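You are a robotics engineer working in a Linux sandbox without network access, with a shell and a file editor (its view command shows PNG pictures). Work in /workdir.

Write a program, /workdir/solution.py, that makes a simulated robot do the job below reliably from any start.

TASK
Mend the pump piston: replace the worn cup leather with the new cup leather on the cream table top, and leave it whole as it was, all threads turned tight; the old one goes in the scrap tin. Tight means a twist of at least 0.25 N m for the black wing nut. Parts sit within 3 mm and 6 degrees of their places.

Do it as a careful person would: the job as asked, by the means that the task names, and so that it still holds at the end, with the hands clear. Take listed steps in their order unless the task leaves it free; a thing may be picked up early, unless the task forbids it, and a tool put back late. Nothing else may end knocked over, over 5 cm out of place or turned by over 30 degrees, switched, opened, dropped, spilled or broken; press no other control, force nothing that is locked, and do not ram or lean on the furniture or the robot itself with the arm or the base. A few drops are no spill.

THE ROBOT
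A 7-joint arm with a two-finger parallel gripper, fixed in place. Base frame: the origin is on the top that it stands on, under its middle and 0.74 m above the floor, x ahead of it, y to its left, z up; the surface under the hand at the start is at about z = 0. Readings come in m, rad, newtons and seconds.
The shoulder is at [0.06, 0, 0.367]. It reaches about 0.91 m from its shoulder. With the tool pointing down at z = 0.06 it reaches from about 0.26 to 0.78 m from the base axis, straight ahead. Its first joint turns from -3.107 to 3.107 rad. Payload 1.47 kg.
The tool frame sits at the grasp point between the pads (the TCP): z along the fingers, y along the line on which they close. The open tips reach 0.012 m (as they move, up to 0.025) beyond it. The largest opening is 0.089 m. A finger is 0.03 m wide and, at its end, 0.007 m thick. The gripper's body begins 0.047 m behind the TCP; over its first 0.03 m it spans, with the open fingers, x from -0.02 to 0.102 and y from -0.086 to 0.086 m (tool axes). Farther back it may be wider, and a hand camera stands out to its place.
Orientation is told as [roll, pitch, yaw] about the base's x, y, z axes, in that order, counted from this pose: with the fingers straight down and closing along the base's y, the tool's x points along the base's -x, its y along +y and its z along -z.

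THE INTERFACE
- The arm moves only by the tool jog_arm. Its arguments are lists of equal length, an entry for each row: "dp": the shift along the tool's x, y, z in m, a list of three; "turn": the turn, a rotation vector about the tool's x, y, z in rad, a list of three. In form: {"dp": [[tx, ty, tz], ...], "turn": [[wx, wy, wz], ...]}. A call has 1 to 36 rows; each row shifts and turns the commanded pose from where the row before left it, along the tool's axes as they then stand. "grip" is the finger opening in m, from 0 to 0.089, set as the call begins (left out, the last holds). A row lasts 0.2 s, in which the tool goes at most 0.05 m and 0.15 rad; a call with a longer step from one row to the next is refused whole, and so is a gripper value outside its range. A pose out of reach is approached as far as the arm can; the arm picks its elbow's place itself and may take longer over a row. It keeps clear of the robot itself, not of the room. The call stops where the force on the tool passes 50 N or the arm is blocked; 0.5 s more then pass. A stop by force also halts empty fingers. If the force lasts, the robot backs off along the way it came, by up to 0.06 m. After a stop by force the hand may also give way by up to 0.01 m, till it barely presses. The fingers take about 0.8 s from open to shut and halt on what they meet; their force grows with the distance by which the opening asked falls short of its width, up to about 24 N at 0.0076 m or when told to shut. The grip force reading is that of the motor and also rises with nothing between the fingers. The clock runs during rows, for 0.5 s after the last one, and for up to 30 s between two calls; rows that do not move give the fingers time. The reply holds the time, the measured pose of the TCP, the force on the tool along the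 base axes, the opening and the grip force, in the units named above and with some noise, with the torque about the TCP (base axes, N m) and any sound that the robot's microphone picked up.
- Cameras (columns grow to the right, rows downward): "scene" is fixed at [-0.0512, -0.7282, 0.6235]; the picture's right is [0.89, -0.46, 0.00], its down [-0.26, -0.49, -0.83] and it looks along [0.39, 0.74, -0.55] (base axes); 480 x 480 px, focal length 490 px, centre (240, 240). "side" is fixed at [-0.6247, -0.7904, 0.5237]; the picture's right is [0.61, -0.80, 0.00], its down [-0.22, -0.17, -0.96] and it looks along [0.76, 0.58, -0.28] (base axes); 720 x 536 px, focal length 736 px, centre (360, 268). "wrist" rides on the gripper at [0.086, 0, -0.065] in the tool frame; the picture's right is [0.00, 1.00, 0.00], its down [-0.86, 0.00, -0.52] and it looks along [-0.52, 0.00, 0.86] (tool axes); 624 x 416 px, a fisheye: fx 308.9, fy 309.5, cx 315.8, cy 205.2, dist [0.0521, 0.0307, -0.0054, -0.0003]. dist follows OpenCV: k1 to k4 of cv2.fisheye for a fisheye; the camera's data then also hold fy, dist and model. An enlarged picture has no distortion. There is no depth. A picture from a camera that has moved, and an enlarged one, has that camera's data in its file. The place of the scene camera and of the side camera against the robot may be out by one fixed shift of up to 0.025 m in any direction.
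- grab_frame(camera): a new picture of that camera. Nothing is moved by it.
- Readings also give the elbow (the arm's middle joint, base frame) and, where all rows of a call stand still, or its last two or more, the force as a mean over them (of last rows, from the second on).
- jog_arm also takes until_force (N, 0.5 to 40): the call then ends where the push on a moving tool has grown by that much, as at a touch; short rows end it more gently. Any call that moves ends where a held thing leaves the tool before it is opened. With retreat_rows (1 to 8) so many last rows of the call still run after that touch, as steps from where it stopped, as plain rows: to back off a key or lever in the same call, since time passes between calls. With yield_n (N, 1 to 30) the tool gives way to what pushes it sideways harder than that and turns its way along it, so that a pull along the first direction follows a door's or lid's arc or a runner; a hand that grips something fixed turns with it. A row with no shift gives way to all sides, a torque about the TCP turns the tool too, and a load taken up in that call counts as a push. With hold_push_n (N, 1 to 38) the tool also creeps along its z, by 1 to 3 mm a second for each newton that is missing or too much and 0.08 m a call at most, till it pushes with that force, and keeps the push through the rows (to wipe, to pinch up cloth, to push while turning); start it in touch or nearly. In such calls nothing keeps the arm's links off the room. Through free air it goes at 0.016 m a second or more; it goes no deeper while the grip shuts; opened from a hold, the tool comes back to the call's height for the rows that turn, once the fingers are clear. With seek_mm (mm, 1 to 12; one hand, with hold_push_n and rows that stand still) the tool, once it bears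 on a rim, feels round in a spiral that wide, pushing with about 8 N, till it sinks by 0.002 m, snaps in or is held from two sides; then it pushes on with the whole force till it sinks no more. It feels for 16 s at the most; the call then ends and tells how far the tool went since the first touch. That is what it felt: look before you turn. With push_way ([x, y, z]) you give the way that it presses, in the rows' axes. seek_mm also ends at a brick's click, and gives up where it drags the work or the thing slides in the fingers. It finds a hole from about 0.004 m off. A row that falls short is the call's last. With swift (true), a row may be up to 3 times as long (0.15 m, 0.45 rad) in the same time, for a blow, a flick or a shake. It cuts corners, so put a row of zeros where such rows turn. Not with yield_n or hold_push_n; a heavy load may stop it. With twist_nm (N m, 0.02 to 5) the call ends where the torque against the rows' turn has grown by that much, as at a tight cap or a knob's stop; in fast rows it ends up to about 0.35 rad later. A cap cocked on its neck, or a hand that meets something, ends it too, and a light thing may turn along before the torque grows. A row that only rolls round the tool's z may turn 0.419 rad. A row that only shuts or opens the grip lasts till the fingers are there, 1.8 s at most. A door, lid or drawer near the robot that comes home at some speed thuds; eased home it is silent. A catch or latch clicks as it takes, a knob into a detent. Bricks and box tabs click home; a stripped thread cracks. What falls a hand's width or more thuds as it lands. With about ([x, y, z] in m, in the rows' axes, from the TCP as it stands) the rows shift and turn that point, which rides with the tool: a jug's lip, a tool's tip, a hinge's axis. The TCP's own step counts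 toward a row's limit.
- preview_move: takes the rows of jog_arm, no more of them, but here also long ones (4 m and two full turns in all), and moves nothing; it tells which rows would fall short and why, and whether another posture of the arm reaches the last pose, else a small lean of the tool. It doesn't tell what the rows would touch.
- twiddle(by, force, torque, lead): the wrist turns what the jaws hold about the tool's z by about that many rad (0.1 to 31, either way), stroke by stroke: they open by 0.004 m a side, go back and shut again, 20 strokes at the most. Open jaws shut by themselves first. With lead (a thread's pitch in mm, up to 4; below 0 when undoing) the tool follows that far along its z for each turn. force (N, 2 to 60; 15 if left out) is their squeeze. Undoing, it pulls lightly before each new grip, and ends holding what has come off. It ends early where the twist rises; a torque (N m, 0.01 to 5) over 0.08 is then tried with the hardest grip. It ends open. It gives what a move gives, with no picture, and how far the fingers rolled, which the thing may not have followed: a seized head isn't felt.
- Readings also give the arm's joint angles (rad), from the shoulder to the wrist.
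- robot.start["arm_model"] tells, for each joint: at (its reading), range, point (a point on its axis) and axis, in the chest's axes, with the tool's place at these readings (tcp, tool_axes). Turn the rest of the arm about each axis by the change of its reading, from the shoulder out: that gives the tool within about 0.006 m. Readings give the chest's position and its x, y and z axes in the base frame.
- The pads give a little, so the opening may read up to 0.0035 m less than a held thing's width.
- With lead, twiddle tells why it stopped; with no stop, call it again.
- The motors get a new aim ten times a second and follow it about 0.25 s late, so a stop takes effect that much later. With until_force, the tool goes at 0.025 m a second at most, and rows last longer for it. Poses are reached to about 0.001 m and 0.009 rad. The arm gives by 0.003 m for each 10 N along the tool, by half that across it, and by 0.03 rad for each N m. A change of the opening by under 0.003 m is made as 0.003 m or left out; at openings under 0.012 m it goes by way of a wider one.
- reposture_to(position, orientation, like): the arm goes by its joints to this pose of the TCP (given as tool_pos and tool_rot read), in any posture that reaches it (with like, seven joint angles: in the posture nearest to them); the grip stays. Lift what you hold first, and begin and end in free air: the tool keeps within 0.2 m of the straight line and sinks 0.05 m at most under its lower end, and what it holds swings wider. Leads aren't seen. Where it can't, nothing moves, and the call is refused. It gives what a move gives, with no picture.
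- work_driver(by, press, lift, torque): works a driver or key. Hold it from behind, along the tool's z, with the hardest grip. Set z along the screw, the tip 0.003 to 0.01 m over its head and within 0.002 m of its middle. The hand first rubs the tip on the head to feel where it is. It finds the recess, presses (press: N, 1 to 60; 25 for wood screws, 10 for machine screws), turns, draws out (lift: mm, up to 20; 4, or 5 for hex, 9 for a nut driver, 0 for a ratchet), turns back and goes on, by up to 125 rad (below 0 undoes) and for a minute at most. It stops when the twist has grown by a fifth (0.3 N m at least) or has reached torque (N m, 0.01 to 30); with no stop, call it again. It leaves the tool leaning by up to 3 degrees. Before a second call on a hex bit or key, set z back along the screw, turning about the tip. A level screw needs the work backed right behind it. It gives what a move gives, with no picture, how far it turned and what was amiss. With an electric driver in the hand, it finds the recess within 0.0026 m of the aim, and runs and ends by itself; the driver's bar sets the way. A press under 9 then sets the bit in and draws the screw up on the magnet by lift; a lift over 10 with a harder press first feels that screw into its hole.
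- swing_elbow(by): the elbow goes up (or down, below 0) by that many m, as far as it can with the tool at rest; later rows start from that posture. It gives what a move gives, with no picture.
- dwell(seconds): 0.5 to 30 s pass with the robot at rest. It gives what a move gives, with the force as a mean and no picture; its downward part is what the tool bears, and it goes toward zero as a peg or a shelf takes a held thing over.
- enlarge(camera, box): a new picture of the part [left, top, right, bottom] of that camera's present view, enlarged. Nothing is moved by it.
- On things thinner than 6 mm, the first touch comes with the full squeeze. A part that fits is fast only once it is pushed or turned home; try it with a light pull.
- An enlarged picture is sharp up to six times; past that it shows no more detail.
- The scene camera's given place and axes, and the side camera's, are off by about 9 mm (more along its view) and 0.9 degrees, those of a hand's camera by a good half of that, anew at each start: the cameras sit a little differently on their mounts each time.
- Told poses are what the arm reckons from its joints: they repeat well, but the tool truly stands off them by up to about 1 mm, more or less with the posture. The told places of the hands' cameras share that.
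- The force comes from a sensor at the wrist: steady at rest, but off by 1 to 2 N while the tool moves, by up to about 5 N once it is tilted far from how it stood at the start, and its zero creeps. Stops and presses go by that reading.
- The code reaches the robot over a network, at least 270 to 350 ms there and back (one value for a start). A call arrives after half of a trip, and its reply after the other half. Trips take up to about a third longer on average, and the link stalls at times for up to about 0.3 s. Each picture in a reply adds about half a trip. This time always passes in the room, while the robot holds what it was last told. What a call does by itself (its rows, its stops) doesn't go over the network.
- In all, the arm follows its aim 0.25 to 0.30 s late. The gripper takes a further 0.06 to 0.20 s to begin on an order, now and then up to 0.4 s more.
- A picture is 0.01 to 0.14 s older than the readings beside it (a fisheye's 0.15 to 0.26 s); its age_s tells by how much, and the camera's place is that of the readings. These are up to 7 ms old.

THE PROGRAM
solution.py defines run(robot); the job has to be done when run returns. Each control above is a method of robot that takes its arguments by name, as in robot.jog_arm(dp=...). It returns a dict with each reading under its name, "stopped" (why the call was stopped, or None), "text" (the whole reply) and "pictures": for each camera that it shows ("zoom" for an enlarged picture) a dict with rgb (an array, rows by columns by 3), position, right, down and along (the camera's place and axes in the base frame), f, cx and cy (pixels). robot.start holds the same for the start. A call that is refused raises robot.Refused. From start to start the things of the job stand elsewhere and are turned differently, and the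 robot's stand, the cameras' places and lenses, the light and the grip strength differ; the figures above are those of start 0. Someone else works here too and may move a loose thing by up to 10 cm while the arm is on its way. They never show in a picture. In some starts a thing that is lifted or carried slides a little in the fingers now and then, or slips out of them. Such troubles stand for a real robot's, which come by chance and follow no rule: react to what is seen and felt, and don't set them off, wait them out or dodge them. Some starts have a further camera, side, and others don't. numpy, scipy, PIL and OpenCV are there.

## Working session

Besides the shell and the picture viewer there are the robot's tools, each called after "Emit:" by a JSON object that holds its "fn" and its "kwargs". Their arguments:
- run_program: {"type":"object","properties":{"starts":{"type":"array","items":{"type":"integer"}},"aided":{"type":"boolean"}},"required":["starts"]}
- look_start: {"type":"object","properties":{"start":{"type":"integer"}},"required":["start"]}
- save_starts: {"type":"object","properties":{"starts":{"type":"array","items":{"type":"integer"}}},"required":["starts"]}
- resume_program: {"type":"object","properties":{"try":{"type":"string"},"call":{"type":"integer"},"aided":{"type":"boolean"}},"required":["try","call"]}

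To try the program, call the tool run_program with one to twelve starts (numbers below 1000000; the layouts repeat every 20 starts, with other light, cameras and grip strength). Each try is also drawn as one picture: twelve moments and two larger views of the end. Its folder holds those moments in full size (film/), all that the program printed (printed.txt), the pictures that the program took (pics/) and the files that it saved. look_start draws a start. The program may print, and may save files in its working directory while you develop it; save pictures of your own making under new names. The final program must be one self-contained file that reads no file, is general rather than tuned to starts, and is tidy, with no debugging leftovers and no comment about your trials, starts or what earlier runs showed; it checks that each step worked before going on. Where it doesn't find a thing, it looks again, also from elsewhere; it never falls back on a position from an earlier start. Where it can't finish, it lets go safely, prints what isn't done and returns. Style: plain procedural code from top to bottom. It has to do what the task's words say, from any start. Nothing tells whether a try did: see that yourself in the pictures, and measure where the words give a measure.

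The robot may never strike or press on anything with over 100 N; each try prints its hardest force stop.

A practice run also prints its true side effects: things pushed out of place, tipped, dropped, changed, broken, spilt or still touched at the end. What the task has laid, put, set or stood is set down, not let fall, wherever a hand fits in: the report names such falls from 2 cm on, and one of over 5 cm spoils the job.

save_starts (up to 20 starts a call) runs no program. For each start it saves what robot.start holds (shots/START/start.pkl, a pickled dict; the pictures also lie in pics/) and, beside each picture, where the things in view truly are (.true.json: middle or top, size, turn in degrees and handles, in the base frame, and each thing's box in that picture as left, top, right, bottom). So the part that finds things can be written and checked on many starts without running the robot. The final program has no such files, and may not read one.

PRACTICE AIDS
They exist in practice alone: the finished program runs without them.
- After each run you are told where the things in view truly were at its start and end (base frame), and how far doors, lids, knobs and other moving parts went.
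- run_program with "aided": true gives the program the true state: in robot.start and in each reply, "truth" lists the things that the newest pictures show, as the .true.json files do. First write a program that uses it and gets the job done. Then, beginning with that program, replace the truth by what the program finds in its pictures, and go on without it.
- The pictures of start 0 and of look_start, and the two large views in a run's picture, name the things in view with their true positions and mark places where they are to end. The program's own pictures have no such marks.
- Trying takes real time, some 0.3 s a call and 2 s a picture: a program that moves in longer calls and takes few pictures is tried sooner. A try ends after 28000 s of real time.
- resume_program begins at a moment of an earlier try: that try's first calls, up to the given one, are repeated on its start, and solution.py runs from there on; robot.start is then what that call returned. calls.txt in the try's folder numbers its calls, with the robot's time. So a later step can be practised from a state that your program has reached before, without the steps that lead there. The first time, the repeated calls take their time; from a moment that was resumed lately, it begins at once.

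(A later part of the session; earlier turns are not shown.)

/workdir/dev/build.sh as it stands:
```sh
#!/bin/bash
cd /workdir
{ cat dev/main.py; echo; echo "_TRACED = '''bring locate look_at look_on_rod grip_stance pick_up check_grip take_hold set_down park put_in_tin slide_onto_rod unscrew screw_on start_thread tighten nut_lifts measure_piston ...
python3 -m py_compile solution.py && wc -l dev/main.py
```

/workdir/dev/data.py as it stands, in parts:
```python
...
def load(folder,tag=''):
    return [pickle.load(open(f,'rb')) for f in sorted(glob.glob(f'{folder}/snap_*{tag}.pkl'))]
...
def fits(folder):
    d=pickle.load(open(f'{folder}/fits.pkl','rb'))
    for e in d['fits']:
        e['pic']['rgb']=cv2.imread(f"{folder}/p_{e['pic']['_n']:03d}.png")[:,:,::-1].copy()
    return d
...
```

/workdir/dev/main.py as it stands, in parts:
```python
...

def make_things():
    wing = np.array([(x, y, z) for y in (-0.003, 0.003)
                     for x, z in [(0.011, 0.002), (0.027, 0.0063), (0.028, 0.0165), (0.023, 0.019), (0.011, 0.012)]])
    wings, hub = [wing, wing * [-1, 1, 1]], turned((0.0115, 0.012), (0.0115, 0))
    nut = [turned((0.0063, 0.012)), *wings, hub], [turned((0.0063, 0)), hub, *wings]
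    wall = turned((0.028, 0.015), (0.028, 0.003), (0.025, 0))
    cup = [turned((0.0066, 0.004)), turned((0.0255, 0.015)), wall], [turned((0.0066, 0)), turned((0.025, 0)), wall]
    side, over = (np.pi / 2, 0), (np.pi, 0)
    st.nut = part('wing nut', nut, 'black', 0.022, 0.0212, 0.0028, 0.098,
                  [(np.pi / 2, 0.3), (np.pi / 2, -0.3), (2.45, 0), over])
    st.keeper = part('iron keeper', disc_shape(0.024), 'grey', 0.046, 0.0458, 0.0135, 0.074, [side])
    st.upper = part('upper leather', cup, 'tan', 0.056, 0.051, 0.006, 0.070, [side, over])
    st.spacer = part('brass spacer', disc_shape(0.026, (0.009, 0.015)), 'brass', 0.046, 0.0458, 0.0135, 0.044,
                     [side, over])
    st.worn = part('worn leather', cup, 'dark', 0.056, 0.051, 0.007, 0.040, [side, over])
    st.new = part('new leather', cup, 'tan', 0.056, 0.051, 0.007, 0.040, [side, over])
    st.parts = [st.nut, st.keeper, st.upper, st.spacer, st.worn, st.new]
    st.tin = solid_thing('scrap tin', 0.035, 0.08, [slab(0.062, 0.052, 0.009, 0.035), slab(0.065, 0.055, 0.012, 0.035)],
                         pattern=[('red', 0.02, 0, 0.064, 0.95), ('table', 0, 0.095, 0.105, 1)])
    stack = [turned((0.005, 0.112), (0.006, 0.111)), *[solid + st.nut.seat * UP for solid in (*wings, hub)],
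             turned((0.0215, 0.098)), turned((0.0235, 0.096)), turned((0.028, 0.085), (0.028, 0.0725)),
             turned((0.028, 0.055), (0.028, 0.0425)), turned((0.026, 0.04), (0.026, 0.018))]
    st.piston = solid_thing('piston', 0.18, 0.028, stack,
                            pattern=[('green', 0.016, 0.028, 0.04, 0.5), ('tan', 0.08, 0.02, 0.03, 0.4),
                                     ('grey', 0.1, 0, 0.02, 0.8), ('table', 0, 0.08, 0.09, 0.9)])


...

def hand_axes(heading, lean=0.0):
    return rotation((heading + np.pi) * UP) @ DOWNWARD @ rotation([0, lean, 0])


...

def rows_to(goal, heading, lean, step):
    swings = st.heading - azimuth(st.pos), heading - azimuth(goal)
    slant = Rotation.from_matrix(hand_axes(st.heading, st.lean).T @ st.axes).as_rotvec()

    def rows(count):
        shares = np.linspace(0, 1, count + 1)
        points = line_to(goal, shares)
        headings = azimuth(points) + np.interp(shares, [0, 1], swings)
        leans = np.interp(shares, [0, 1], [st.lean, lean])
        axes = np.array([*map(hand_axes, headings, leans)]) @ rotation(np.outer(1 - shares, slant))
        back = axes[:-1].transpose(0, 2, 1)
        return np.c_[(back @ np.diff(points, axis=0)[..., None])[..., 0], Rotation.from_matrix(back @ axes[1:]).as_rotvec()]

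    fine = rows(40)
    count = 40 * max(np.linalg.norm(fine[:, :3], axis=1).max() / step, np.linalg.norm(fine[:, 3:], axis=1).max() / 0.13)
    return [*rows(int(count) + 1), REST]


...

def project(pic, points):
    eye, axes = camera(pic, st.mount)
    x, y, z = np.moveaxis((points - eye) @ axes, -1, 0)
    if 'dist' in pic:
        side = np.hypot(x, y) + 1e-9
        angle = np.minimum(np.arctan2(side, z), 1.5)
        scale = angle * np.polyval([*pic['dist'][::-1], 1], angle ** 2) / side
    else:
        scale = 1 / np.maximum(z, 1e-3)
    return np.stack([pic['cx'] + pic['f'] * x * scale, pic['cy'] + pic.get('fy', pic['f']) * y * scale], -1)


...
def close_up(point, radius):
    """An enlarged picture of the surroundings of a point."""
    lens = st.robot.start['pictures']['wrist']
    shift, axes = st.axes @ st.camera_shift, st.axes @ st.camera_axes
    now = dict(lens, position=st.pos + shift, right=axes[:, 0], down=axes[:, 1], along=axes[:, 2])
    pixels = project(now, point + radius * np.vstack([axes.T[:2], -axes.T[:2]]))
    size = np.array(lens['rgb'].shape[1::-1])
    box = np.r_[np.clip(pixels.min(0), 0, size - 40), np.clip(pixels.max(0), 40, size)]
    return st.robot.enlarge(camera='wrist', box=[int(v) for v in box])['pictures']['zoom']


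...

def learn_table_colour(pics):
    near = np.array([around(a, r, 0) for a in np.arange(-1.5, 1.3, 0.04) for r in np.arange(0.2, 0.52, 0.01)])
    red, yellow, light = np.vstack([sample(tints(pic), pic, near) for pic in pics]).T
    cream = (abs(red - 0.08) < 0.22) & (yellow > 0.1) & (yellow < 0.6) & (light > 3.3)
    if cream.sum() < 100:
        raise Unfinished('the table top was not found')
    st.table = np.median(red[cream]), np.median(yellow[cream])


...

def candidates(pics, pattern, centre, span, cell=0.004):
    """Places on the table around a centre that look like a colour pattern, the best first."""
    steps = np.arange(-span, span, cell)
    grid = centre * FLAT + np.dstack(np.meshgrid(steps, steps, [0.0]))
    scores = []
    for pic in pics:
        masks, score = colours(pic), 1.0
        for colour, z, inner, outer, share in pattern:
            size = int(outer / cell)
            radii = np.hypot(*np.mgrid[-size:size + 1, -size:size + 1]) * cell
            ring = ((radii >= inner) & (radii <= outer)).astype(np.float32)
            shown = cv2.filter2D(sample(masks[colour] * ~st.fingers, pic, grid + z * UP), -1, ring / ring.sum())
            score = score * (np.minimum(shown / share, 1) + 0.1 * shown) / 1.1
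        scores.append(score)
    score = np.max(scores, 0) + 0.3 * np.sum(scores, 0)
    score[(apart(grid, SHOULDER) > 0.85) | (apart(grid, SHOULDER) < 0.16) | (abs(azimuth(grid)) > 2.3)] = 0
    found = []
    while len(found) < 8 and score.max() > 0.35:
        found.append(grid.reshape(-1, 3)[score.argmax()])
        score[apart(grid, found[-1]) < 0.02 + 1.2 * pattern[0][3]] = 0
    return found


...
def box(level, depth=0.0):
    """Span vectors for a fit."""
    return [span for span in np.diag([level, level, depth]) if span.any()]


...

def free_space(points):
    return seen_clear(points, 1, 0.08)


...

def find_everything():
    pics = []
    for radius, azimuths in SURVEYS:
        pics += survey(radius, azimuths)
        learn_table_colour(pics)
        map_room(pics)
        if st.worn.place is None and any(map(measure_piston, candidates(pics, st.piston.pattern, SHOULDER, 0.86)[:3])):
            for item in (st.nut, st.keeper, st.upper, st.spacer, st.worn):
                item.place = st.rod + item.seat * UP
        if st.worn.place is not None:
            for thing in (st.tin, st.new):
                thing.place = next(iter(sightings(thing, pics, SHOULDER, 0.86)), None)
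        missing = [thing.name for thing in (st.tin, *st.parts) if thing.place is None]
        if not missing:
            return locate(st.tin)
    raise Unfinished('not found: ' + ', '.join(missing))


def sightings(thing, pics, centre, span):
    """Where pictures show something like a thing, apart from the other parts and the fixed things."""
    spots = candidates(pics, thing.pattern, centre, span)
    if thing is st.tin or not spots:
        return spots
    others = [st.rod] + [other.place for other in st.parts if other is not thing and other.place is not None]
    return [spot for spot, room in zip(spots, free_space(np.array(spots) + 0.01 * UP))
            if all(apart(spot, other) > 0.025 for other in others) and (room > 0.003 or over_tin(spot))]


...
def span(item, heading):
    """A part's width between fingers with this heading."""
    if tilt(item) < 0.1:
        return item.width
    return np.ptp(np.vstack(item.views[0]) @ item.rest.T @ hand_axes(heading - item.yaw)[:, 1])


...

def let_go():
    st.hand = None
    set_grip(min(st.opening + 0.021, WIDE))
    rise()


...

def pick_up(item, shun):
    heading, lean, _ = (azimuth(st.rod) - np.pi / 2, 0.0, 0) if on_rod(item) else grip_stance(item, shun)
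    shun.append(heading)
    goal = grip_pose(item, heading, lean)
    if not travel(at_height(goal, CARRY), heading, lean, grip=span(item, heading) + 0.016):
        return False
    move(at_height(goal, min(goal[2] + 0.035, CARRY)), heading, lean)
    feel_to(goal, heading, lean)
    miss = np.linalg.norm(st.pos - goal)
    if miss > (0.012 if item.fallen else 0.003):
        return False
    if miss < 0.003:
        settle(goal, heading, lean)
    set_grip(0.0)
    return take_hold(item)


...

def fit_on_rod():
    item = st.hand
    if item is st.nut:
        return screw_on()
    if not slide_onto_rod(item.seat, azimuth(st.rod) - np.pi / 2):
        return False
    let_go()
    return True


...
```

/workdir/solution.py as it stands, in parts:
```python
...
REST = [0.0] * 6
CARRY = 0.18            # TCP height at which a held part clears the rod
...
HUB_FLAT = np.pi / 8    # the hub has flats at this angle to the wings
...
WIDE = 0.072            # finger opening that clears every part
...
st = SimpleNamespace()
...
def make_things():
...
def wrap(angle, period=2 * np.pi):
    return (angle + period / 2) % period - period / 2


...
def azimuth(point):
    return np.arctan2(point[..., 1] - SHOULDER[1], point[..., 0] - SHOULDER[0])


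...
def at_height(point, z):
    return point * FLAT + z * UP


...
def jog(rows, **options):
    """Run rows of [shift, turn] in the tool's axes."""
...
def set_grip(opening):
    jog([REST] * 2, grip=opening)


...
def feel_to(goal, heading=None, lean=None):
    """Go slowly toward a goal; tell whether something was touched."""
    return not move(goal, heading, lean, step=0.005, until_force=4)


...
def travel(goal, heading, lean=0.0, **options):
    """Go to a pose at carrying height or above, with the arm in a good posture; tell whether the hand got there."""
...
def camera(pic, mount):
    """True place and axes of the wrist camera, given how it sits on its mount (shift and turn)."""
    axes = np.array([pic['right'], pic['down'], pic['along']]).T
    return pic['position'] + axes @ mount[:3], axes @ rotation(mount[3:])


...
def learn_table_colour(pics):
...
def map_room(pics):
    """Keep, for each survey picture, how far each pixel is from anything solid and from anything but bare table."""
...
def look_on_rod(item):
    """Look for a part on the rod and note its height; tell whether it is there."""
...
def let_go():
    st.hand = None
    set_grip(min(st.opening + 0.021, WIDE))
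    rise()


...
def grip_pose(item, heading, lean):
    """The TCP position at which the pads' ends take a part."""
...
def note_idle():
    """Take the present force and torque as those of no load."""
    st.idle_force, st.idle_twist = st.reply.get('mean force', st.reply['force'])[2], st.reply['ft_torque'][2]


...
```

```bash
cd /workdir && cat > dev/drops.py <<'EOF'
"""natural drops: where the hand was and how the part lay afterwards"""
import sys,re,glob
for f in sorted(sum([glob.glob(f'/workdir/runs/{a}*/log.txt') for a in sys.argv[1:]],[])):
    L=[l.strip() for l in open(f)]; item='';t0=0;last=None
    for i,s in enumerate(L):
        if s.startswith('>bring'): item=s.split("'")[1].split()[0]+('v' if 'fit_on' in s else '^')
        if s.startswith('#'):
            p=s.split(); pos=re.search(r'\[(\S+), (\S+), (\S+)\] \[',s); w=float(re.search(r' w (\S+)',s)[1])
            if 'left the tool' in s:
                nxt=[x for x in L[i:i+400] if x.startswith('FIT') and float(re.search(r'score (\S+)',x)[1])>0.55][:1]
                print(f.split('/')[3],p[0],item,'dt %.1f'%(float(p[1])-t0),'from z',last,'at',pos.groups(),'->',re.sub(r'ang.*score','',nxt[0])[4:110] if nxt else None)
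            last=pos[3]; t=float(p[1])
        if s.startswith('<take_hold True'): t0=t
EOF
python3 dev/drops.py 011 012 013 014 022 | tr -d "'"
```

```text
013_start102 #115 iron^ dt 1.5 from z 0.1098 at (0.1347, -0.2763, 0.18) -> #119 [0.1353, -0.2767, 0.0736]  0.79 0.0s (cup leather, [0.135, -0.277, 0.078], -135.0, 0)
013_start104 #120 iron^ dt 3.9 from z 0.1802 at (0.4256, -0.2245, 0.1786) -> #128 [0.4877, -0.1185, 0.0]  0.83 0.0s (iron keeper, [0.488, -0.118, 0.012], -20.0, 180)
013_start109 #202 brassv dt 3.5 from z 0.1805 at (0.4106, -0.0114, 0.1805) -> None
013_start110 #129 upper^ dt 4.4 from z 0.1795 at (0.2136, -0.465, 0.1794) -> None
013_start112 #141 brass^ dt 1.4 from z 0.0808 at (0.2993, -0.3884, 0.1796) -> #145 [0.2994, -0.3887, 0.044]  0.78 0.0s (worn cup leather, [0.3, -0.389, 0.048], -179.0, 0)
013_start112 #241 ironv dt 1.8 from z 0.0375 at (0.1991, -0.2768, 0.1451) -> #246 [0.2123, -0.2892, 0.0]  0.88 0.0s (iron keeper, [0.213, -0.29, 0.012], -136.0, 0)
013_start112 #268 wingv dt 1.8 from z 0.0278 at (0.3564, -0.249, 0.1795) -> #295 [0.3506, -0.2785, 0.0]  0.78 0.1s (black wing nut, [0.351, -0.278, 0.01], -42.0, 0)
014_start102 #253 ironv dt 1.5 from z 0.0369 at (0.2748, -0.2223, 0.1577) -> #258 [0.2751, -0.2243, 0.012] tilt 0.00  0.67 (iron keeper, [0.275, -0.223, 0.012], -20.0, 0)
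022_start165 #124 iron^ dt 10.0 from z 0.0803 at (0.2442, 0.4762, 0.0485) -> #129 [0.2442, 0.4767, 0.012] tilt 0.00  0.82 (iron keeper, [0.244, 0.477, 0.012], 21.0, 0)
022_start165 #265 ironv dt 1.6 from z 0.0366 at (0.2435, 0.4756, 0.1576) -> #270 [0.2443, 0.475, 0.012] tilt 0.00  0.81 (iron keeper, [0.244, 0.476, 0.012], 24.0, 0)
022_start172 #147 brass^ dt 1.7 from z 0.0802 at (0.3002, -0.3898, 0.1806) -> #150 [0.3003, -0.3902, 0.0567] tilt 0.00  0.77 (brass spacer, [0.3, -0.39, 0.057], -177.0, 0)
022_start172 #190 brass^ dt 7.9 from z 0.082 at (0.1537, -0.5424, 0.0503) -> #195 [0.1598, -0.5388, 0.013] tilt 0.00  0.91 (brass spacer, [0.159, -0.539, 0.013], -97.0, 0)
022_start178 #147 brass^ dt 6.0 from z 0.1795 at (0.3314, -0.1868, 0.1807) -> #154 [0.3524, -0.1668, 0.0235] tilt 1.57  0.71 (brass spacer, [0.353, -0.167, 0.023], -42.0, 90)
022_start178 #165 brass^ dt 14.5 from z 0.1791 at (0.1263, -0.5461, 0.0777) -> #172 [0.1291, -0.5265, 0.013] tilt 0.00  0.92 (brass spacer, [0.129, -0.527, 0.013], 116.0, 0)
```

```bash
cd /workdir && cat dev/harness2.py; tail -22 runs/022_start179/log.txt | cut -c1-200; tail -3 runs/022_start179/calls.txt
```

```text
# ================= practice only: go on from a moment of an earlier try =================
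import re as _re, glob as _glob
_CASES = [('013_start110', 136), ('013_start109', 209), ('012_start74', 300), ('012_start77', 278)]
def _resume(robot):
    st.robot, st.hand, st.bad_spots = robot, None, []
    here = np.array(robot.start['tool_pos'])
    def pos_at(run, n):
        out = None
        for l in open(f'/workdir/runs/{run}/log.txt'):
            m = _re.match(r' *#(\d+) .*?(\[[-0-9., e]*\]) \[[^\]]*\] F', l)
            if m and int(m[1]) <= n: out = np.array(eval(m[2]))
        return out
    run, n = min(_CASES, key=lambda c: np.linalg.norm(pos_at(*c) - here))
    print(run, n)
    d = _pk.load(open(f'/workdir/runs/{run}/fits.pkl', 'rb'))
    pics = [dict(e['pic'], rgb=cv2.imread(f"/workdir/runs/{run}/p_{e['pic']['_n']:03d}.png")[:, :, ::-1].copy()) for e in d['fits'] if 'out' not in e][:5]
    jog([REST], grip=WIDE)
    robot.start = dict(st.reply, pictures=robot.grab_frame(camera='wrist')['pictures'])
    eye, axes = camera(robot.start['pictures']['wrist'], np.zeros(6))
    st.camera_shift, st.camera_axes = (eye - st.pos) @ st.axes, st.axes.T @ axes
    st.mount, st.rod = d['mount'], d['rod']
    make_things(); learn_table_colour(pics); map_room(pics)
    for item in (st.nut, st.keeper, st.upper, st.spacer, st.worn): item.place = st.rod + item.seat * UP
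    for thing in (st.tin, st.new): thing.place = sightings(thing, pics, SHOULDER, 0.86)[0]
    steps = [(item, park, parked) for item in (st.nut, st.keeper, st.upper, st.spacer)] + [(st.worn, put_in_tin, in_tin)]
    steps += [(item, fit_on_rod, seated) for item in (st.new, st.spacer, st.upper, st.keeper, st.nut)]
    k = -1
    for l in open(f'/workdir/runs/{run}/log.txt'):
        s = l.strip(); m = _re.match(r'#(\d+)', s)
        if m and int(m[1]) > n: break
        if s.startswith('>bring'):
            if k >= 5: steps[k][0].place = st.rod + steps[k][0].seat * UP
            k += 1
        if s.startswith('>set_down'): steps[k][0].place = np.array(eval(s.split(' ', 1)[1])[0])
    item = steps[k][0]; item.fallen = True; item.place = at_height(st.pos, 0)
    locate(st.tin)
    bring(item, park if k >= 5 else steps[k][1], parked)
    rise(HIGH)
_run = _resume
      #320 695.0 1  [0.2901, -0.2503, 0.1248] [-0.002, 0.0, 2.628] F [0.3, -0.1, -0.4] M 0.46 w 0.0218 q [0.8, -0.4, -1.7, 2.7, -0.8, 0.6, 0.3] 
      #321 696.0 1  [0.2902, -0.2504, 0.1248] [-0.004, -0.001, 2.595] F [-1.1, 0.0, 2.2] M 0.61 w 0.0221 q [0.8, -0.4, -1.7, 2.7, -0.8, 0.6, 0.3] 
      #322 697.1 1  [0.2902, -0.2504, 0.1248] [-0.004, -0.002, 2.555] F [0.9, -0.6, -0.2] M 0.6 w 0.0221 q [0.8, -0.4, -1.7, 2.7, -0.8, 0.6, 0.3] 
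      #323 698.1 1  [0.2902, -0.2504, 0.1248] [-0.002, -0.002, 2.517] F [-2.1, 0.7, 3.9] M 0.61 w 0.0221 q [0.8, -0.4, -1.7, 2.7, -0.8, 0.6, 0.4] 
      #324 699.2 1  [0.2902, -0.2503, 0.1248] [0.0, -0.002, 2.478] F [-1.2, 0.4, -0.3] M 0.54 w 0.0221 q [0.8, -0.4, -1.7, 2.7, -0.8, 0.6, 0.4] 
      #325 700.2 1  [0.2902, -0.2504, 0.1248] [-0.002, -0.003, 2.441] F [-3.7, 1.8, 6.7] M 0.76 w 0.0224 q [0.8, -0.4, -1.7, 2.7, -0.8, 0.6, 0.4] 
      #326 701.3 1  [0.2902, -0.2504, 0.1247] [-0.002, -0.003, 2.424] F [-2.2, 1.1, 4.1] M 0.73 w 0.0224 q [0.8, -0.4, -1.7, 2.7, -0.8, 0.6, 0.4] 
      #327 702.9 2 {'grip': 0.043} [0.2902, -0.2504, 0.1247] [-0.002, -0.004, 2.396] F [-0.2, 0.22, -0.17] M 0.01 w 0.0435 q [0.8, -0.4, -1.7, 2.7, -0.8, 0.5, 0.5] 
      #328 704.4 3  [0.2896, -0.2503, 0.1803] [-0.002, -0.002, 2.396] F [-0.3, 0.3, -0.5] M 0.01 w 0.0435 q [0.4, -0.5, -1.3, 2.6, -0.7, 0.8, 0.4] 
    <tighten True 
  <screw_on True 
  >locate ['wing nut']
    >look_at ['wing nut', [0.2904, -0.2503, 0.0975]]
      >look_on_rod ['wing nut']
      #329 705.6 2  [0.2905, -0.2511, 0.1799] [-0.002, -0.004, 2.396] F [-0.4, 0.6, 0.0] M 0.01 w 0.0435 q [0.4, -0.5, -1.3, 2.6, -0.7, 0.8, 0.4] 
      #330 707.1 0 {'by': 0.3} [0.2904, -0.2504, 0.1802] [-0.002, -0.004, 2.396] F [-0.2, 0.5, -0.2] M 0.01 w 0.0435 q [0.1, -0.3, -1.0, 2.7, -0.4, 0.6, 0.2] 
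        FIT #331 [0.2907, -0.2503, 0.1078] tilt 0.00 ang 2.905 score 0.77 ('black wing nut', [0.29, -0.25, 0.108], -13.0, 0)
      <look_on_rod True 
    <look_at True 
  <locate None 
<bring None 
      #332 709.5 5  [0.2901, -0.2501, 0.319] [-0.002, -0.004, 2.396] F [-0.2, 0.5, -0.2] M 0.01 w 0.0435 q [-0.0, -0.6, -0.7, 2.5, -0.4, 1.2, 0.3] 
330 707.1 s swing_elbow
331 707.4 s enlarge
332 709.5 s jog_arm
```

```bash
cd /workdir && cat > dev/harness3.py <<'EOF'

# ================= practice only: measure the nut's twist at the end of an earlier try =================
def _measure(robot):
    st.robot, st.hand, st.bad_spots = robot, None, []
    d = _pk.load(open('/workdir/runs/022_start179/fits.pkl', 'rb'))
    pics = [dict(e['pic'], rgb=cv2.imread(f"/workdir/runs/022_start179/p_{e['pic']['_n']:03d}.png")[:, :, ::-1].copy()) for e in d['fits'] if 'out' not in e][:5]
    jog([REST], grip=WIDE)
    robot.start = dict(st.reply, pictures=robot.grab_frame(camera='wrist')['pictures'])
    eye, axes = camera(robot.start['pictures']['wrist'], np.zeros(6))
    st.camera_shift, st.camera_axes = (eye - st.pos) @ st.axes, st.axes.T @ axes
    st.mount, st.rod = d['mount'], d['rod']
    make_things(); learn_table_colour(pics); map_room(pics)
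    nut = st.nut
    robot.dwell(seconds=20)
    def trial(sign, limit, count):
        look_on_rod(nut); y0 = nut.yaw
        side = azimuth(st.rod)
        heading = side + wrap(nut.yaw + HUB_FLAT - side, np.pi)
        travel(at_height(st.rod, CARRY), heading, grip=WIDE)
        feel_to(grip_pose(nut, heading, 0.0), heading, 0.0)
        note_idle(); set_grip(0.0)
        out = []
        for _ in range(count):
            jog([[0, 0, 0, 0, 0, sign * 0.015], REST, REST])
            out.append(round(st.reply['ft_torque'][2] - st.idle_twist, 2))
            if abs(out[-1]) > limit: break
        let_go(); look_on_rod(nut)
        print(sign, limit, out, 'nut turned by %.3f' % wrap(nut.yaw - y0, np.pi))
    trial(1, 0.3, 20); trial(1, 0.5, 20); trial(-1, 2, 40); trial(1, 0.3, 40)
_run = _measure
EOF
bash dev/build.sh; cat dev/harness3.py >> solution.py; python3 -m py_compile solution.py
```

```text
1096 dev/main.py
```

Emit:
{"fn": "resume_program", "kwargs": {"try": "022_start179", "call": 332, "aided": true}}

```text
start 179: the program ran to its end; ended at 899 s after 113 calls; force stops 0; side effects: none; picture: runs/023_start179/film.png
truly, at the start (base frame, m): valve cage middle [0.29, -0.25, 0.028], turned -90.0 degrees; cup leather middle [0.24, -0.432, 0.008], turned 115.0 degrees; brass spacer middle [0.29, -0.25, 0.057], turned -90.0 degrees; cup leather middle [0.29, -0.25, 0.077], turned -90.0 degrees; iron keeper middle [0.29, -0.25, 0.086], turned -90.0 degrees; black wing nut middle [0.29, -0.25, 0.108], turned -90.0 degrees; worn cup leather middle [0.29, -0.25, 0.048], turned -90.0 degrees; scrap tin top [0.217, 0.085, 0.004], turned -63.0 degrees; pump piston leaflet middle [0.522, -0.244, 0.133], turned -98.0 degrees; scrap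 tin middle [0.217, 0.085, 0.018], turned -63.0 degrees
truly, at the end (base frame, m): valve cage middle [0.29, -0.25, 0.028], turned -90.0 degrees; cup leather middle [0.291, -0.25, 0.047], turned 34.0 degrees; brass spacer middle [0.29, -0.249, 0.057], turned -94.0 degrees; cup leather middle [0.29, -0.251, 0.077], turned -148.0 degrees; iron keeper middle [0.29, -0.251, 0.086], turned -144.0 degrees; black wing nut middle [0.29, -0.25, 0.108], turned 14.0 degrees; worn cup leather middle [0.217, 0.085, 0.012], turned 51.0 degrees; scrap tin top [0.217, 0.085, 0.004], turned -63.0 degrees; pump piston leaflet middle [0.522, -0.244, 0.133], turned -98.0 degrees; scrap tin middle [0.217, 0.085, 0.018], turned -63.0 degrees
1 0.3 [0.18, 0.29, 0.25, 0.35] nut turned by 0.006
1 0.5 [0.21, 0.19, 0.27, 0.32, 0.28, 0.29, 0.29, 0.27, 0.22, 0.19, 0.24, 0.19, 0.24, 0.14, 0.23, 0.14, 0.17, 0.12, 0.18, 0.1] nut turned by -0.005
-1 2 [-0.16, -0.23, -0.28, -0.3, -0.33, -0.49, -0.58, -0.65, -0.8, -0.71, -0.66, -0.64, -0.68, -0.63, -0.63, -0.81, -0.72, -0.61, -0.68, -0.7, -0.63, -0.6, -0.6, -0.49, -0.46, -0.5, -0.41, -0.39, -0.37, -0.37, -0.37, -0.4, -0.28, -0.3, -0.29, -0.28, -0.3, -0.23, -0.24, -0.19] nut turned by 0.528
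1 0.3 [0.15, 0.18, 0.23, 0.22, 0.26, 0.25, 0.36] nut turned by -0.058
t 898.8
```

```bash
cd /workdir; awk 'length>120 {print FILENAME": "FNR": "length": "$0}' dev/main.py; python3 -m pyflakes dev/main.py 2>&1 | head; python3 - <<'EOF'
import re,ast
s=open('/workdir/dev/main.py').read()
t=ast.parse(s)
names=[n.name for n in t.body if isinstance(n,(ast.FunctionDef,ast.ClassDef))]+[x.id for n in t.body if isinstance(n,ast.Assign) for x in n.targets if isinstance(x,ast.Name)]
print([n for n in names if len(re.findall(r'\b'+n+r'\b',s))<2])
print([n.name for n in t.body if isinstance(n,ast.FunctionDef) and not ast.get_docstring(n)])
# locals that shadow module-level functions
top=set(names)
for n in t.body:
    if isinstance(n,ast.FunctionDef):
        loc={a.arg for a in n.args.args}|{x.id for x in ast.walk(n) if isinstance(x,ast.Name) and isinstance(x.ctx,ast.Store)}
        if loc&top: print(n.name,loc&top)
EOF
grep -n "truth\|open(\|print(" dev/main.py
```

```text
dev/main.py: 219: 124:         return np.c_[(back @ np.diff(points, axis=0)[..., None])[..., 0], Rotation.from_matrix(back @ axes[1:]).as_rotvec()]
python3.13: No module named pyflakes
[]
['make_things', 'tilt', 'wrap', 'rotation', 'azimuth', 'around', 'at_height', 'hand_axes', 'set_grip', 'rows_to', 'rise', 'project', 'picture', 'learn_table_colour', 'free_space', 'find_everything', 'on_rod', 'over_tin', 'let_go', 'pick_up', 'foot_height', 'fit_on_rod', 'seated', 'parked', 'in_tin', 'run']
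close_up {'box'}
candidates {'span'}
box {'span'}
sightings {'span'}
1093:        print('The piston is mended.')
1096:        print(f'Stopped: {reason}. Not done:', '; '.join(f'{step[0].name} {step[3]}' for step in steps))
```

```bash
cd /workdir && python3 - <<'EOF'
s=open('dev/main.py').read()
def rep(a,b):
    global s
    assert s.count(a)==1,(s.count(a),a)
    s=s.replace(a,b)
rep('''        return np.c_[(back @ np.diff(points, axis=0)[..., None])[..., 0], Rotation.from_matrix(back @ axes[1:]).as_rotvec()]
''','''        shifts = (back @ np.diff(points, axis=0)[..., None])[..., 0]
        return np.c_[shifts, Rotation.from_matrix(back @ axes[1:]).as_rotvec()]
''')
rep('''def rows_to(goal, heading, lean, step):
''','''def rows_to(goal, heading, lean, step):
    """Rows that lead to a hand pose in shifts no longer than a step."""
''')
rep('''    box = np.r_[np.clip(pixels.min(0), 0, size - 40), np.clip(pixels.max(0), 40, size)]
    return st.robot.enlarge(camera='wrist', box=[int(v) for v in box])['pictures']['zoom']''','''    corners = np.r_[np.clip(pixels.min(0), 0, size - 40), np.clip(pixels.max(0), 40, size)]
    return st.robot.enlarge(camera='wrist', box=[int(v) for v in corners])['pictures']['zoom']''')
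rep("def candidates(pics, pattern, centre, span, cell=0.004):","def candidates(pics, pattern, centre, reach, cell=0.004):")
rep("np.arange(-span, span, cell)","np.arange(-reach, reach, cell)")
rep("return [span for span in np.diag([level, level, depth]) if span.any()]","return [vector for vector in np.diag([level, level, depth]) if vector.any()]")
rep("def sightings(thing, pics, centre, span):","def sightings(thing, pics, centre, reach):")
rep("candidates(pics, thing.pattern, centre, span)","candidates(pics, thing.pattern, centre, reach)")
rep('''def project(pic, points):
''','''def project(pic, points):
    """Where points show in a wrist picture, plain or enlarged."""
''')
rep('''def make_things():
''','''def make_things():
    """The shapes, colours and grips of the piston, its parts and the tin."""
''')
rep('''def learn_table_colour(pics):
''','''def learn_table_colour(pics):
    """Note the cream of the table top in the present light."""
''')
rep('''def free_space(points):
''','''def free_space(points):
    """How far points are from anything solid in the survey pictures."""
''')
rep('''def find_everything():
''','''def find_everything():
    """Find the piston, the tin and the new leather; look again from farther out if one is missing."""
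''')
rep('''def pick_up(item, shun):
''','''def pick_up(item, shun):
    """Shut the fingers on a part where it lies; tell whether they hold it."""
''')
rep('''def fit_on_rod():
''','''def fit_on_rod():
    """Put the held part in its place on the rod; tell whether it got there."""
''')
rep('''def let_go():
''','''def let_go():
    """Open the fingers and lift them clear."""
''')
rep('''def hand_axes(heading, lean=0.0):
''','''def hand_axes(heading, lean=0.0):
    """The tool's axes, as columns."""
''')
open('dev/main.py','w').write(s)
EOF
cp dev/main.py dev/main_v6.py; cp dev/main.py solution.py; python3 -m py_compile solution.py && wc -l solution.py; diff <(sed 's/ *$//' dev/main_v5.py) solution.py | grep -c '^[<>]'; awk 'length>120' solution.py | wc -l
```

```text
1107 solution.py
27
0
```

Emit:
{"fn": "run_program", "kwargs": {"starts": [200,201,202,203,204,205,206,207,208,209,210,211]}}

```text
start 200: the program ran to its end; ended at 733 s after 344 calls; force stops 0; side effects: none; picture: runs/024_start200/film.png
truly, at the start (base frame, m): valve cage middle [0.34, -0.25, 0.028], turned -90.0 degrees; cup leather middle [0.221, -0.172, 0.008], turned 17.0 degrees; brass spacer middle [0.34, -0.25, 0.057], turned -90.0 degrees; cup leather middle [0.34, -0.25, 0.077], turned -90.0 degrees; iron keeper middle [0.34, -0.25, 0.086], turned -90.0 degrees; black wing nut middle [0.34, -0.25, 0.108], turned -90.0 degrees; worn cup leather middle [0.34, -0.25, 0.048], turned -90.0 degrees; scrap tin top [0.242, 0.02, 0.004], turned -86.0 degrees
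truly, at the end (base frame, m): valve cage middle [0.34, -0.249, 0.028], turned -90.0 degrees; cup leather middle [0.341, -0.249, 0.047], turned -53.0 degrees; brass spacer middle [0.341, -0.25, 0.057], turned -87.0 degrees; cup leather middle [0.341, -0.25, 0.077], turned -92.0 degrees; iron keeper middle [0.341, -0.251, 0.086], turned -87.0 degrees; black wing nut middle [0.34, -0.25, 0.108], turned 7.0 degrees; worn cup leather middle [0.243, 0.02, 0.012], turned 47.0 degrees; scrap tin top [0.243, 0.02, 0.004], turned -86.0 degrees; pump piston leaflet middle [0.555, -0.252, 0.133], turned -97.0 degrees; scrap tin middle [0.243, 0.02, 0.018], turned -86.0 degrees
The piston is mended.

start 201: the program ran to its end; ended at 700 s after 337 calls; force stops 0; side effects: none; picture: runs/024_start201/film.png
truly, at the start (base frame, m): valve cage middle [0.29, -0.2, 0.028], turned -90.0 degrees; cup leather middle [0.156, -0.181, 0.008], turned -114.0 degrees; brass spacer middle [0.29, -0.2, 0.057], turned -90.0 degrees; cup leather middle [0.29, -0.2, 0.077], turned -90.0 degrees; iron keeper middle [0.29, -0.2, 0.086], turned -90.0 degrees; black wing nut middle [0.29, -0.2, 0.108], turned -90.0 degrees; worn cup leather middle [0.29, -0.2, 0.048], turned -90.0 degrees; scrap tin top [0.312, 0.019, 0.004], turned -96.0 degrees; tallow pot middle [0.29, -0.63, 0.031], turned -90.0 degrees; pump barrel middle [0.59, -0.6, 0.13], turned -90.0 degrees; pump piston leaflet middle [0.542, -0.155, 0.133], turned -87.0 degrees
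truly, at the end (base frame, m): valve cage middle [0.29, -0.2, 0.028], turned -90.0 degrees; cup leather middle [0.291, -0.199, 0.047], turned 7.0 degrees; brass spacer middle [0.291, -0.2, 0.057], turned -88.0 degrees; cup leather middle [0.291, -0.2, 0.077], turned -91.0 degrees; iron keeper middle [0.291, -0.2, 0.086], turned -87.0 degrees; black wing nut middle [0.29, -0.2, 0.108], turned 20.0 degrees; worn cup leather middle [0.312, 0.019, 0.012], turned 10.0 degrees; scrap tin top [0.312, 0.019, 0.004], turned -96.0 degrees; pump piston leaflet middle [0.542, -0.155, 0.133], turned -87.0 degrees; scrap tin middle [0.312, 0.019, 0.018], turned -96.0 degrees
The piston is mended.

start 202: the program ran to its end; ended at 1175 s after 560 calls; force stops 0; side effects: none; picture: runs/024_start202/film.png
truly, at the start (base frame, m): valve cage middle [0.134, -0.276, 0.028], turned -135.0 degrees; cup leather middle [0.229, -0.119, 0.008], turned 87.0 degrees; brass spacer middle [0.134, -0.276, 0.057], turned -135.0 degrees; cup leather middle [0.134, -0.276, 0.077], turned -135.0 degrees; iron keeper middle [0.134, -0.276, 0.086], turned -135.0 degrees; black wing nut middle [0.134, -0.276, 0.108], turned -135.0 degrees; worn cup leather middle [0.134, -0.276, 0.048], turned -135.0 degrees; scrap tin top [0.328, 0.055, 0.004], turned -131.0 degrees; pump piston leaflet middle [0.309, -0.44, 0.133], turned -134.0 degrees; scrap tin middle [0.328, 0.055, 0.018], turned -131.0 degrees
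truly, at the end (base frame, m): valve cage middle [0.134, -0.276, 0.028], turned -135.0 degrees; cup leather middle [0.135, -0.276, 0.047], turned -102.0 degrees; brass spacer middle [0.134, -0.275, 0.057], turned 173.0 degrees; cup leather middle [0.134, -0.276, 0.077], turned -155.0 degrees; iron keeper middle [0.135, -0.276, 0.086], turned -150.0 degrees; black wing nut middle [0.134, -0.276, 0.108], turned -12.0 degrees; worn cup leather middle [0.33, 0.054, 0.012], turned 19.0 degrees; scrap tin top [0.328, 0.055, 0.004], turned -131.0 degrees; pump piston leaflet middle [0.309, -0.44, 0.133], turned -134.0 degrees
The piston is mended.

start 203: the program ran to its end; ended at 700 s after 353 calls; force stops 0; side effects: none; picture: runs/024_start203/film.png
truly, at the start (base frame, m): valve cage middle [0.39, -0.1, 0.028], turned -90.0 degrees; cup leather middle [0.288, -0.109, 0.008], turned -36.0 degrees; brass spacer middle [0.39, -0.1, 0.057], turned -90.0 degrees; cup leather middle [0.39, -0.1, 0.077], turned -90.0 degrees; iron keeper middle [0.39, -0.1, 0.086], turned -90.0 degrees; black wing nut middle [0.39, -0.1, 0.108], turned -90.0 degrees; worn cup leather middle [0.39, -0.1, 0.048], turned -90.0 degrees; scrap tin top [0.335, 0.213, 0.004], turned -63.0 degrees; scrap tin middle [0.335, 0.213, 0.018], turned -63.0 degrees; pump handle middle [0.5, 0.535, 0.012], turned -90.0 degrees
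truly, at the end (base frame, m): valve cage middle [0.391, -0.1, 0.028], turned -118.0 degrees; cup leather middle [0.39, -0.099, 0.048], turned -5.0 degrees; brass spacer middle [0.391, -0.1, 0.057], turned -90.0 degrees; cup leather middle [0.391, -0.1, 0.078], turned -92.0 degrees; iron keeper middle [0.39, -0.1, 0.086], turned -119.0 degrees; black wing nut middle [0.346, -0.181, 0.01], turned -1.0 degrees; worn cup leather middle [0.335, 0.214, 0.012], turned 68.0 degrees; scrap tin top [0.335, 0.213, 0.004], turned -63.0 degrees; pump piston leaflet middle [0.602, -0.066, 0.133], turned -106.0 degrees
Stopped: the wing nut could not be put in its place. Not done: wing nut screwed on tight

start 204: the program ran to its end; ended at 768 s after 367 calls; force stops 0; side effects: none; picture: runs/024_start204/film.png
truly, at the start (base frame, m): valve cage middle [0.34, -0.1, 0.028], turned -90.0 degrees; cup leather middle [0.251, -0.095, 0.008], turned 167.0 degrees; brass spacer middle [0.34, -0.1, 0.057], turned -90.0 degrees; cup leather middle [0.34, -0.1, 0.077], turned -90.0 degrees; iron keeper middle [0.34, -0.1, 0.086], turned -90.0 degrees; black wing nut middle [0.34, -0.1, 0.108], turned -90.0 degrees; worn cup leather middle [0.34, -0.1, 0.048], turned -90.0 degrees; scrap tin top [0.289, 0.232, 0.004], turned -130.0 degrees; scrap tin middle [0.289, 0.232, 0.018], turned -130.0 degrees
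truly, at the end (base frame, m): valve cage middle [0.34, -0.1, 0.028], turned -90.0 degrees; cup leather middle [0.341, -0.1, 0.047], turned -145.0 degrees; brass spacer middle [0.34, -0.1, 0.057], turned -103.0 degrees; cup leather middle [0.34, -0.101, 0.077], turned -97.0 degrees; iron keeper middle [0.34, -0.099, 0.086], turned -94.0 degrees; black wing nut middle [0.34, -0.1, 0.108], turned 44.0 degrees; worn cup leather middle [0.289, 0.233, 0.012], turned 0.0 degrees; scrap tin top [0.289, 0.232, 0.004], turned -130.0 degrees; pump piston leaflet middle [0.608, -0.133, 0.133], turned -85.0 degrees
The piston is mended.

start 205: the program ran to its end; ended at 843 s after 412 calls; force stops 0; side effects: none; picture: runs/024_start205/film.png
truly, at the start (base frame, m): valve cage middle [0.34, 0.35, 0.028], turned -90.0 degrees; cup leather middle [0.245, 0.155, 0.008], turned -36.0 degrees; brass spacer middle [0.34, 0.35, 0.057], turned -90.0 degrees; cup leather middle [0.34, 0.35, 0.077], turned -90.0 degrees; iron keeper middle [0.34, 0.35, 0.086], turned -90.0 degrees; black wing nut middle [0.34, 0.35, 0.108], turned -90.0 degrees; worn cup leather middle [0.34, 0.35, 0.048], turned -90.0 degrees; scrap tin top [0.332, 0.659, 0.004], turned -92.0 degrees; tallow pot middle [0.34, -0.08, 0.031], turned -90.0 degrees; pump barrel middle [0.64, -0.05, 0.13], turned -90.0 degrees
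truly, at the end (base frame, m): valve cage middle [0.34, 0.35, 0.028], turned -90.0 degrees; cup leather middle [0.339, 0.35, 0.047], turned -48.0 degrees; brass spacer middle [0.34, 0.35, 0.057], turned -72.0 degrees; cup leather middle [0.34, 0.35, 0.077], turned -95.0 degrees; iron keeper middle [0.34, 0.35, 0.086], turned -89.0 degrees; black wing nut middle [0.34, 0.35, 0.108], turned -84.0 degrees; worn cup leather middle [0.332, 0.658, 0.012], turned -29.0 degrees; scrap tin top [0.331, 0.659, 0.004], turned -92.0 degrees; pump piston leaflet middle [0.552, 0.405, 0.133], turned -102.0 degrees; scrap tin middle [0.331, 0.659, 0.018], turned -92.0 degrees
The piston is mended.

start 206: the program ran to its end; ended at 805 s after 358 calls; force stops 0; side effects: none; picture: runs/024_start206/film.png
truly, at the start (base frame, m): valve cage middle [0.39, -0.15, 0.028], turned -90.0 degrees; cup leather middle [0.425, -0.055, 0.008], turned -100.0 degrees; brass spacer middle [0.39, -0.15, 0.057], turned -90.0 degrees; cup leather middle [0.39, -0.15, 0.077], turned -90.0 degrees; iron keeper middle [0.39, -0.15, 0.086], turned -90.0 degrees; black wing nut middle [0.39, -0.15, 0.108], turned -90.0 degrees; worn cup leather middle [0.39, -0.15, 0.048], turned -90.0 degrees; scrap tin top [0.271, 0.211, 0.004], turned -73.0 degrees; pump piston leaflet middle [0.62, -0.003, 0.133], turned -81.0 degrees
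truly, at the end (base frame, m): valve cage middle [0.389, -0.15, 0.028], turned -100.0 degrees; cup leather middle [0.39, -0.15, 0.047], turned 69.0 degrees; brass spacer middle [0.391, -0.15, 0.057], turned -91.0 degrees; cup leather middle [0.39, -0.15, 0.077], turned -120.0 degrees; iron keeper middle [0.391, -0.15, 0.086], turned -94.0 degrees; black wing nut middle [0.39, -0.15, 0.108], turned 38.0 degrees; worn cup leather middle [0.272, 0.209, 0.012], turned 62.0 degrees; scrap tin top [0.271, 0.211, 0.004], turned -73.0 degrees; pump piston leaflet middle [0.62, -0.003, 0.133], turned -81.0 degrees
The piston is mended.

start 207: the program ran to its end; ended at 747 s after 350 calls; force stops 0; side effects: none; picture: runs/024_start207/film.png
truly, at the start (base frame, m): valve cage middle [0.34, 0.35, 0.028], turned -90.0 degrees; cup leather middle [0.347, 0.252, 0.008], turned 12.0 degrees; brass spacer middle [0.34, 0.35, 0.057], turned -90.0 degrees; cup leather middle [0.34, 0.35, 0.077], turned -90.0 degrees; iron keeper middle [0.34, 0.35, 0.086], turned -90.0 degrees; black wing nut middle [0.34, 0.35, 0.108], turned -90.0 degrees; worn cup leather middle [0.34, 0.35, 0.048], turned -90.0 degrees; scrap tin top [0.225, 0.621, 0.004], turned -96.0 degrees; scrap tin middle [0.225, 0.621, 0.018], turned -96.0 degrees; pump piston leaflet middle [0.571, 0.419, 0.133], turned -87.0 degrees
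truly, at the end (base frame, m): valve cage middle [0.34, 0.35, 0.028], turned -90.0 degrees; cup leather middle [0.339, 0.35, 0.047], turned 66.0 degrees; brass spacer middle [0.34, 0.351, 0.057], turned -89.0 degrees; cup leather middle [0.34, 0.351, 0.077], turned -98.0 degrees; iron keeper middle [0.34, 0.35, 0.086], turned -89.0 degrees; black wing nut middle [0.34, 0.35, 0.108], turned -90.0 degrees; worn cup leather middle [0.226, 0.622, 0.012], turned -39.0 degrees; scrap tin top [0.225, 0.621, 0.004], turned -96.0 degrees; pump piston leaflet middle [0.571, 0.419, 0.133], turned -87.0 degrees; scrap tin middle [0.225, 0.621, 0.018], turned -96.0 degrees
The piston is mended.

start 208: the program ran to its end; ended at 731 s after 353 calls; force stops 0; side effects: none; picture: runs/024_start208/film.png
truly, at the start (base frame, m): valve cage middle [0.29, -0.15, 0.028], turned -90.0 degrees; cup leather middle [0.153, -0.319, 0.008], turned -43.0 degrees; brass spacer middle [0.29, -0.15, 0.057], turned -90.0 degrees; cup leather middle [0.29, -0.15, 0.077], turned -90.0 degrees; iron keeper middle [0.29, -0.15, 0.086], turned -90.0 degrees; black wing nut middle [0.29, -0.15, 0.108], turned -90.0 degrees; worn cup leather middle [0.29, -0.15, 0.048], turned -90.0 degrees; scrap tin top [0.289, 0.106, 0.004], turned -86.0 degrees; scrap tin middle [0.289, 0.106, 0.018], turned -86.0 degrees; pump piston leaflet middle [0.518, -0.076, 0.133], turned -73.0 degrees; pump handle middle [0.4, 0.485, 0.012], turned -90.0 degrees
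truly, at the end (base frame, m): valve cage middle [0.29, -0.15, 0.028], turned -90.0 degrees; cup leather middle [0.291, -0.15, 0.047], turned -92.0 degrees; brass spacer middle [0.29, -0.149, 0.057], turned -89.0 degrees; cup leather middle [0.29, -0.15, 0.077], turned -90.0 degrees; iron keeper middle [0.291, -0.15, 0.086], turned -90.0 degrees; black wing nut middle [0.29, -0.15, 0.108], turned 13.0 degrees; worn cup leather middle [0.29, 0.107, 0.012], turned 67.0 degrees; scrap tin top [0.289, 0.106, 0.004], turned -86.0 degrees; pump piston leaflet middle [0.518, -0.076, 0.133], turned -73.0 degrees; scrap tin middle [0.289, 0.106, 0.018], turned -86.0 degrees
The piston is mended.

start 209: the program ran to its end; ended at 726 s after 342 calls; force stops 0; side effects: none; picture: runs/024_start209/film.png
truly, at the start (base frame, m): valve cage middle [0.559, 0.007, 0.028], turned -135.0 degrees; cup leather middle [0.474, -0.099, 0.008], turned -78.0 degrees; brass spacer middle [0.559, 0.007, 0.057], turned -135.0 degrees; cup leather middle [0.559, 0.007, 0.077], turned -135.0 degrees; iron keeper middle [0.559, 0.007, 0.086], turned -135.0 degrees; black wing nut middle [0.559, 0.007, 0.108], turned -135.0 degrees; worn cup leather middle [0.559, 0.007, 0.048], turned -135.0 degrees; scrap tin top [0.697, 0.257, 0.004], turned -134.0 degrees; tallow pot middle [0.255, -0.297, 0.031], turned -135.0 degrees; pump barrel middle [0.488, -0.488, 0.13], turned -135.0 degrees
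truly, at the end (base frame, m): valve cage middle [0.559, 0.007, 0.028], turned -135.0 degrees; cup leather middle [0.558, 0.007, 0.047], turned -126.0 degrees; brass spacer middle [0.558, 0.007, 0.057], turned -135.0 degrees; cup leather middle [0.559, 0.008, 0.077], turned -134.0 degrees; iron keeper middle [0.559, 0.007, 0.086], turned -135.0 degrees; black wing nut middle [0.559, 0.007, 0.108], turned -113.0 degrees; worn cup leather middle [0.697, 0.258, 0.012], turned -67.0 degrees; scrap tin top [0.697, 0.257, 0.004], turned -134.0 degrees; pump piston leaflet middle [0.866, 0.022, 0.133], turned -128.0 degrees; scrap tin middle [0.697, 0.257, 0.018], turned -134.0 degrees
The piston is mended.

start 210: the program ran to its end; ended at 979 s after 434 calls; force stops 0; side effects: none; picture: runs/024_start210/film.png
truly, at the start (base frame, m): valve cage middle [0.4, -0.39, 0.028], turned -180.0 degrees; cup leather middle [0.3, -0.366, 0.008], turned 83.0 degrees; brass spacer middle [0.4, -0.39, 0.057], turned -180.0 degrees; cup leather middle [0.4, -0.39, 0.077], turned -180.0 degrees; iron keeper middle [0.4, -0.39, 0.086], turned -180.0 degrees; black wing nut middle [0.4, -0.39, 0.108], turned -180.0 degrees; worn cup leather middle [0.4, -0.39, 0.048], turned -180.0 degrees; scrap tin top [0.633, -0.266, 0.004], turned -155.0 degrees; pump piston leaflet middle [0.491, -0.628, 0.133], turned 177.0 degrees; tallow pot middle [-0.03, -0.39, 0.031], turned 180.0 degrees
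truly, at the end (base frame, m): valve cage middle [0.4, -0.39, 0.028], turned 180.0 degrees; cup leather middle [0.401, -0.39, 0.048], turned 126.0 degrees; brass spacer middle [0.401, -0.39, 0.057], turned 176.0 degrees; cup leather middle [0.401, -0.39, 0.078], turned -173.0 degrees; iron keeper middle [0.209, -0.447, 0.012], turned -6.0 degrees; black wing nut middle [0.371, -0.237, 0.01], turned 120.0 degrees; worn cup leather middle [0.632, -0.266, 0.012], turned -82.0 degrees; scrap tin top [0.633, -0.266, 0.004], turned -155.0 degrees; tallow pot middle [-0.03, -0.39, 0.031], turned 180.0 degrees; pump barrel middle [0.0, -0.69, 0.13], turned 180.0 degrees; pump piston leaflet middle [0.491, -0.628, 0.133], turned 177.0 degrees
Stopped: the iron keeper could not be put in its place. Not done: iron keeper fitted; wing nut screwed on tight

start 211: the program ran to its end; ended at 707 s after 334 calls; force stops 0; side effects: none; picture: runs/024_start211/film.png
truly, at the start (base frame, m): valve cage middle [0.3, -0.39, 0.028], turned -180.0 degrees; cup leather middle [0.079, -0.373, 0.008], turned -171.0 degrees; brass spacer middle [0.3, -0.39, 0.057], turned -180.0 degrees; cup leather middle [0.3, -0.39, 0.077], turned -180.0 degrees; iron keeper middle [0.3, -0.39, 0.086], turned -180.0 degrees; black wing nut middle [0.3, -0.39, 0.108], turned -180.0 degrees; worn cup leather middle [0.3, -0.39, 0.048], turned -180.0 degrees; scrap tin top [0.613, -0.286, 0.004], turned 143.0 degrees; scrap tin middle [0.613, -0.286, 0.018], turned 143.0 degrees
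truly, at the end (base frame, m): valve cage middle [0.3, -0.39, 0.028], turned 180.0 degrees; cup leather middle [0.301, -0.391, 0.047], turned 131.0 degrees; brass spacer middle [0.301, -0.39, 0.057], turned -86.0 degrees; cup leather middle [0.3, -0.39, 0.077], turned 177.0 degrees; iron keeper middle [0.3, -0.389, 0.086], turned 169.0 degrees; black wing nut middle [0.3, -0.39, 0.108], turned 174.0 degrees; worn cup leather middle [0.613, -0.286, 0.012], turned -8.0 degrees; scrap tin top [0.613, -0.286, 0.004], turned 143.0 degrees; pump piston leaflet middle [0.441, -0.642, 0.133], turned 167.0 degrees
The piston is mended.
```

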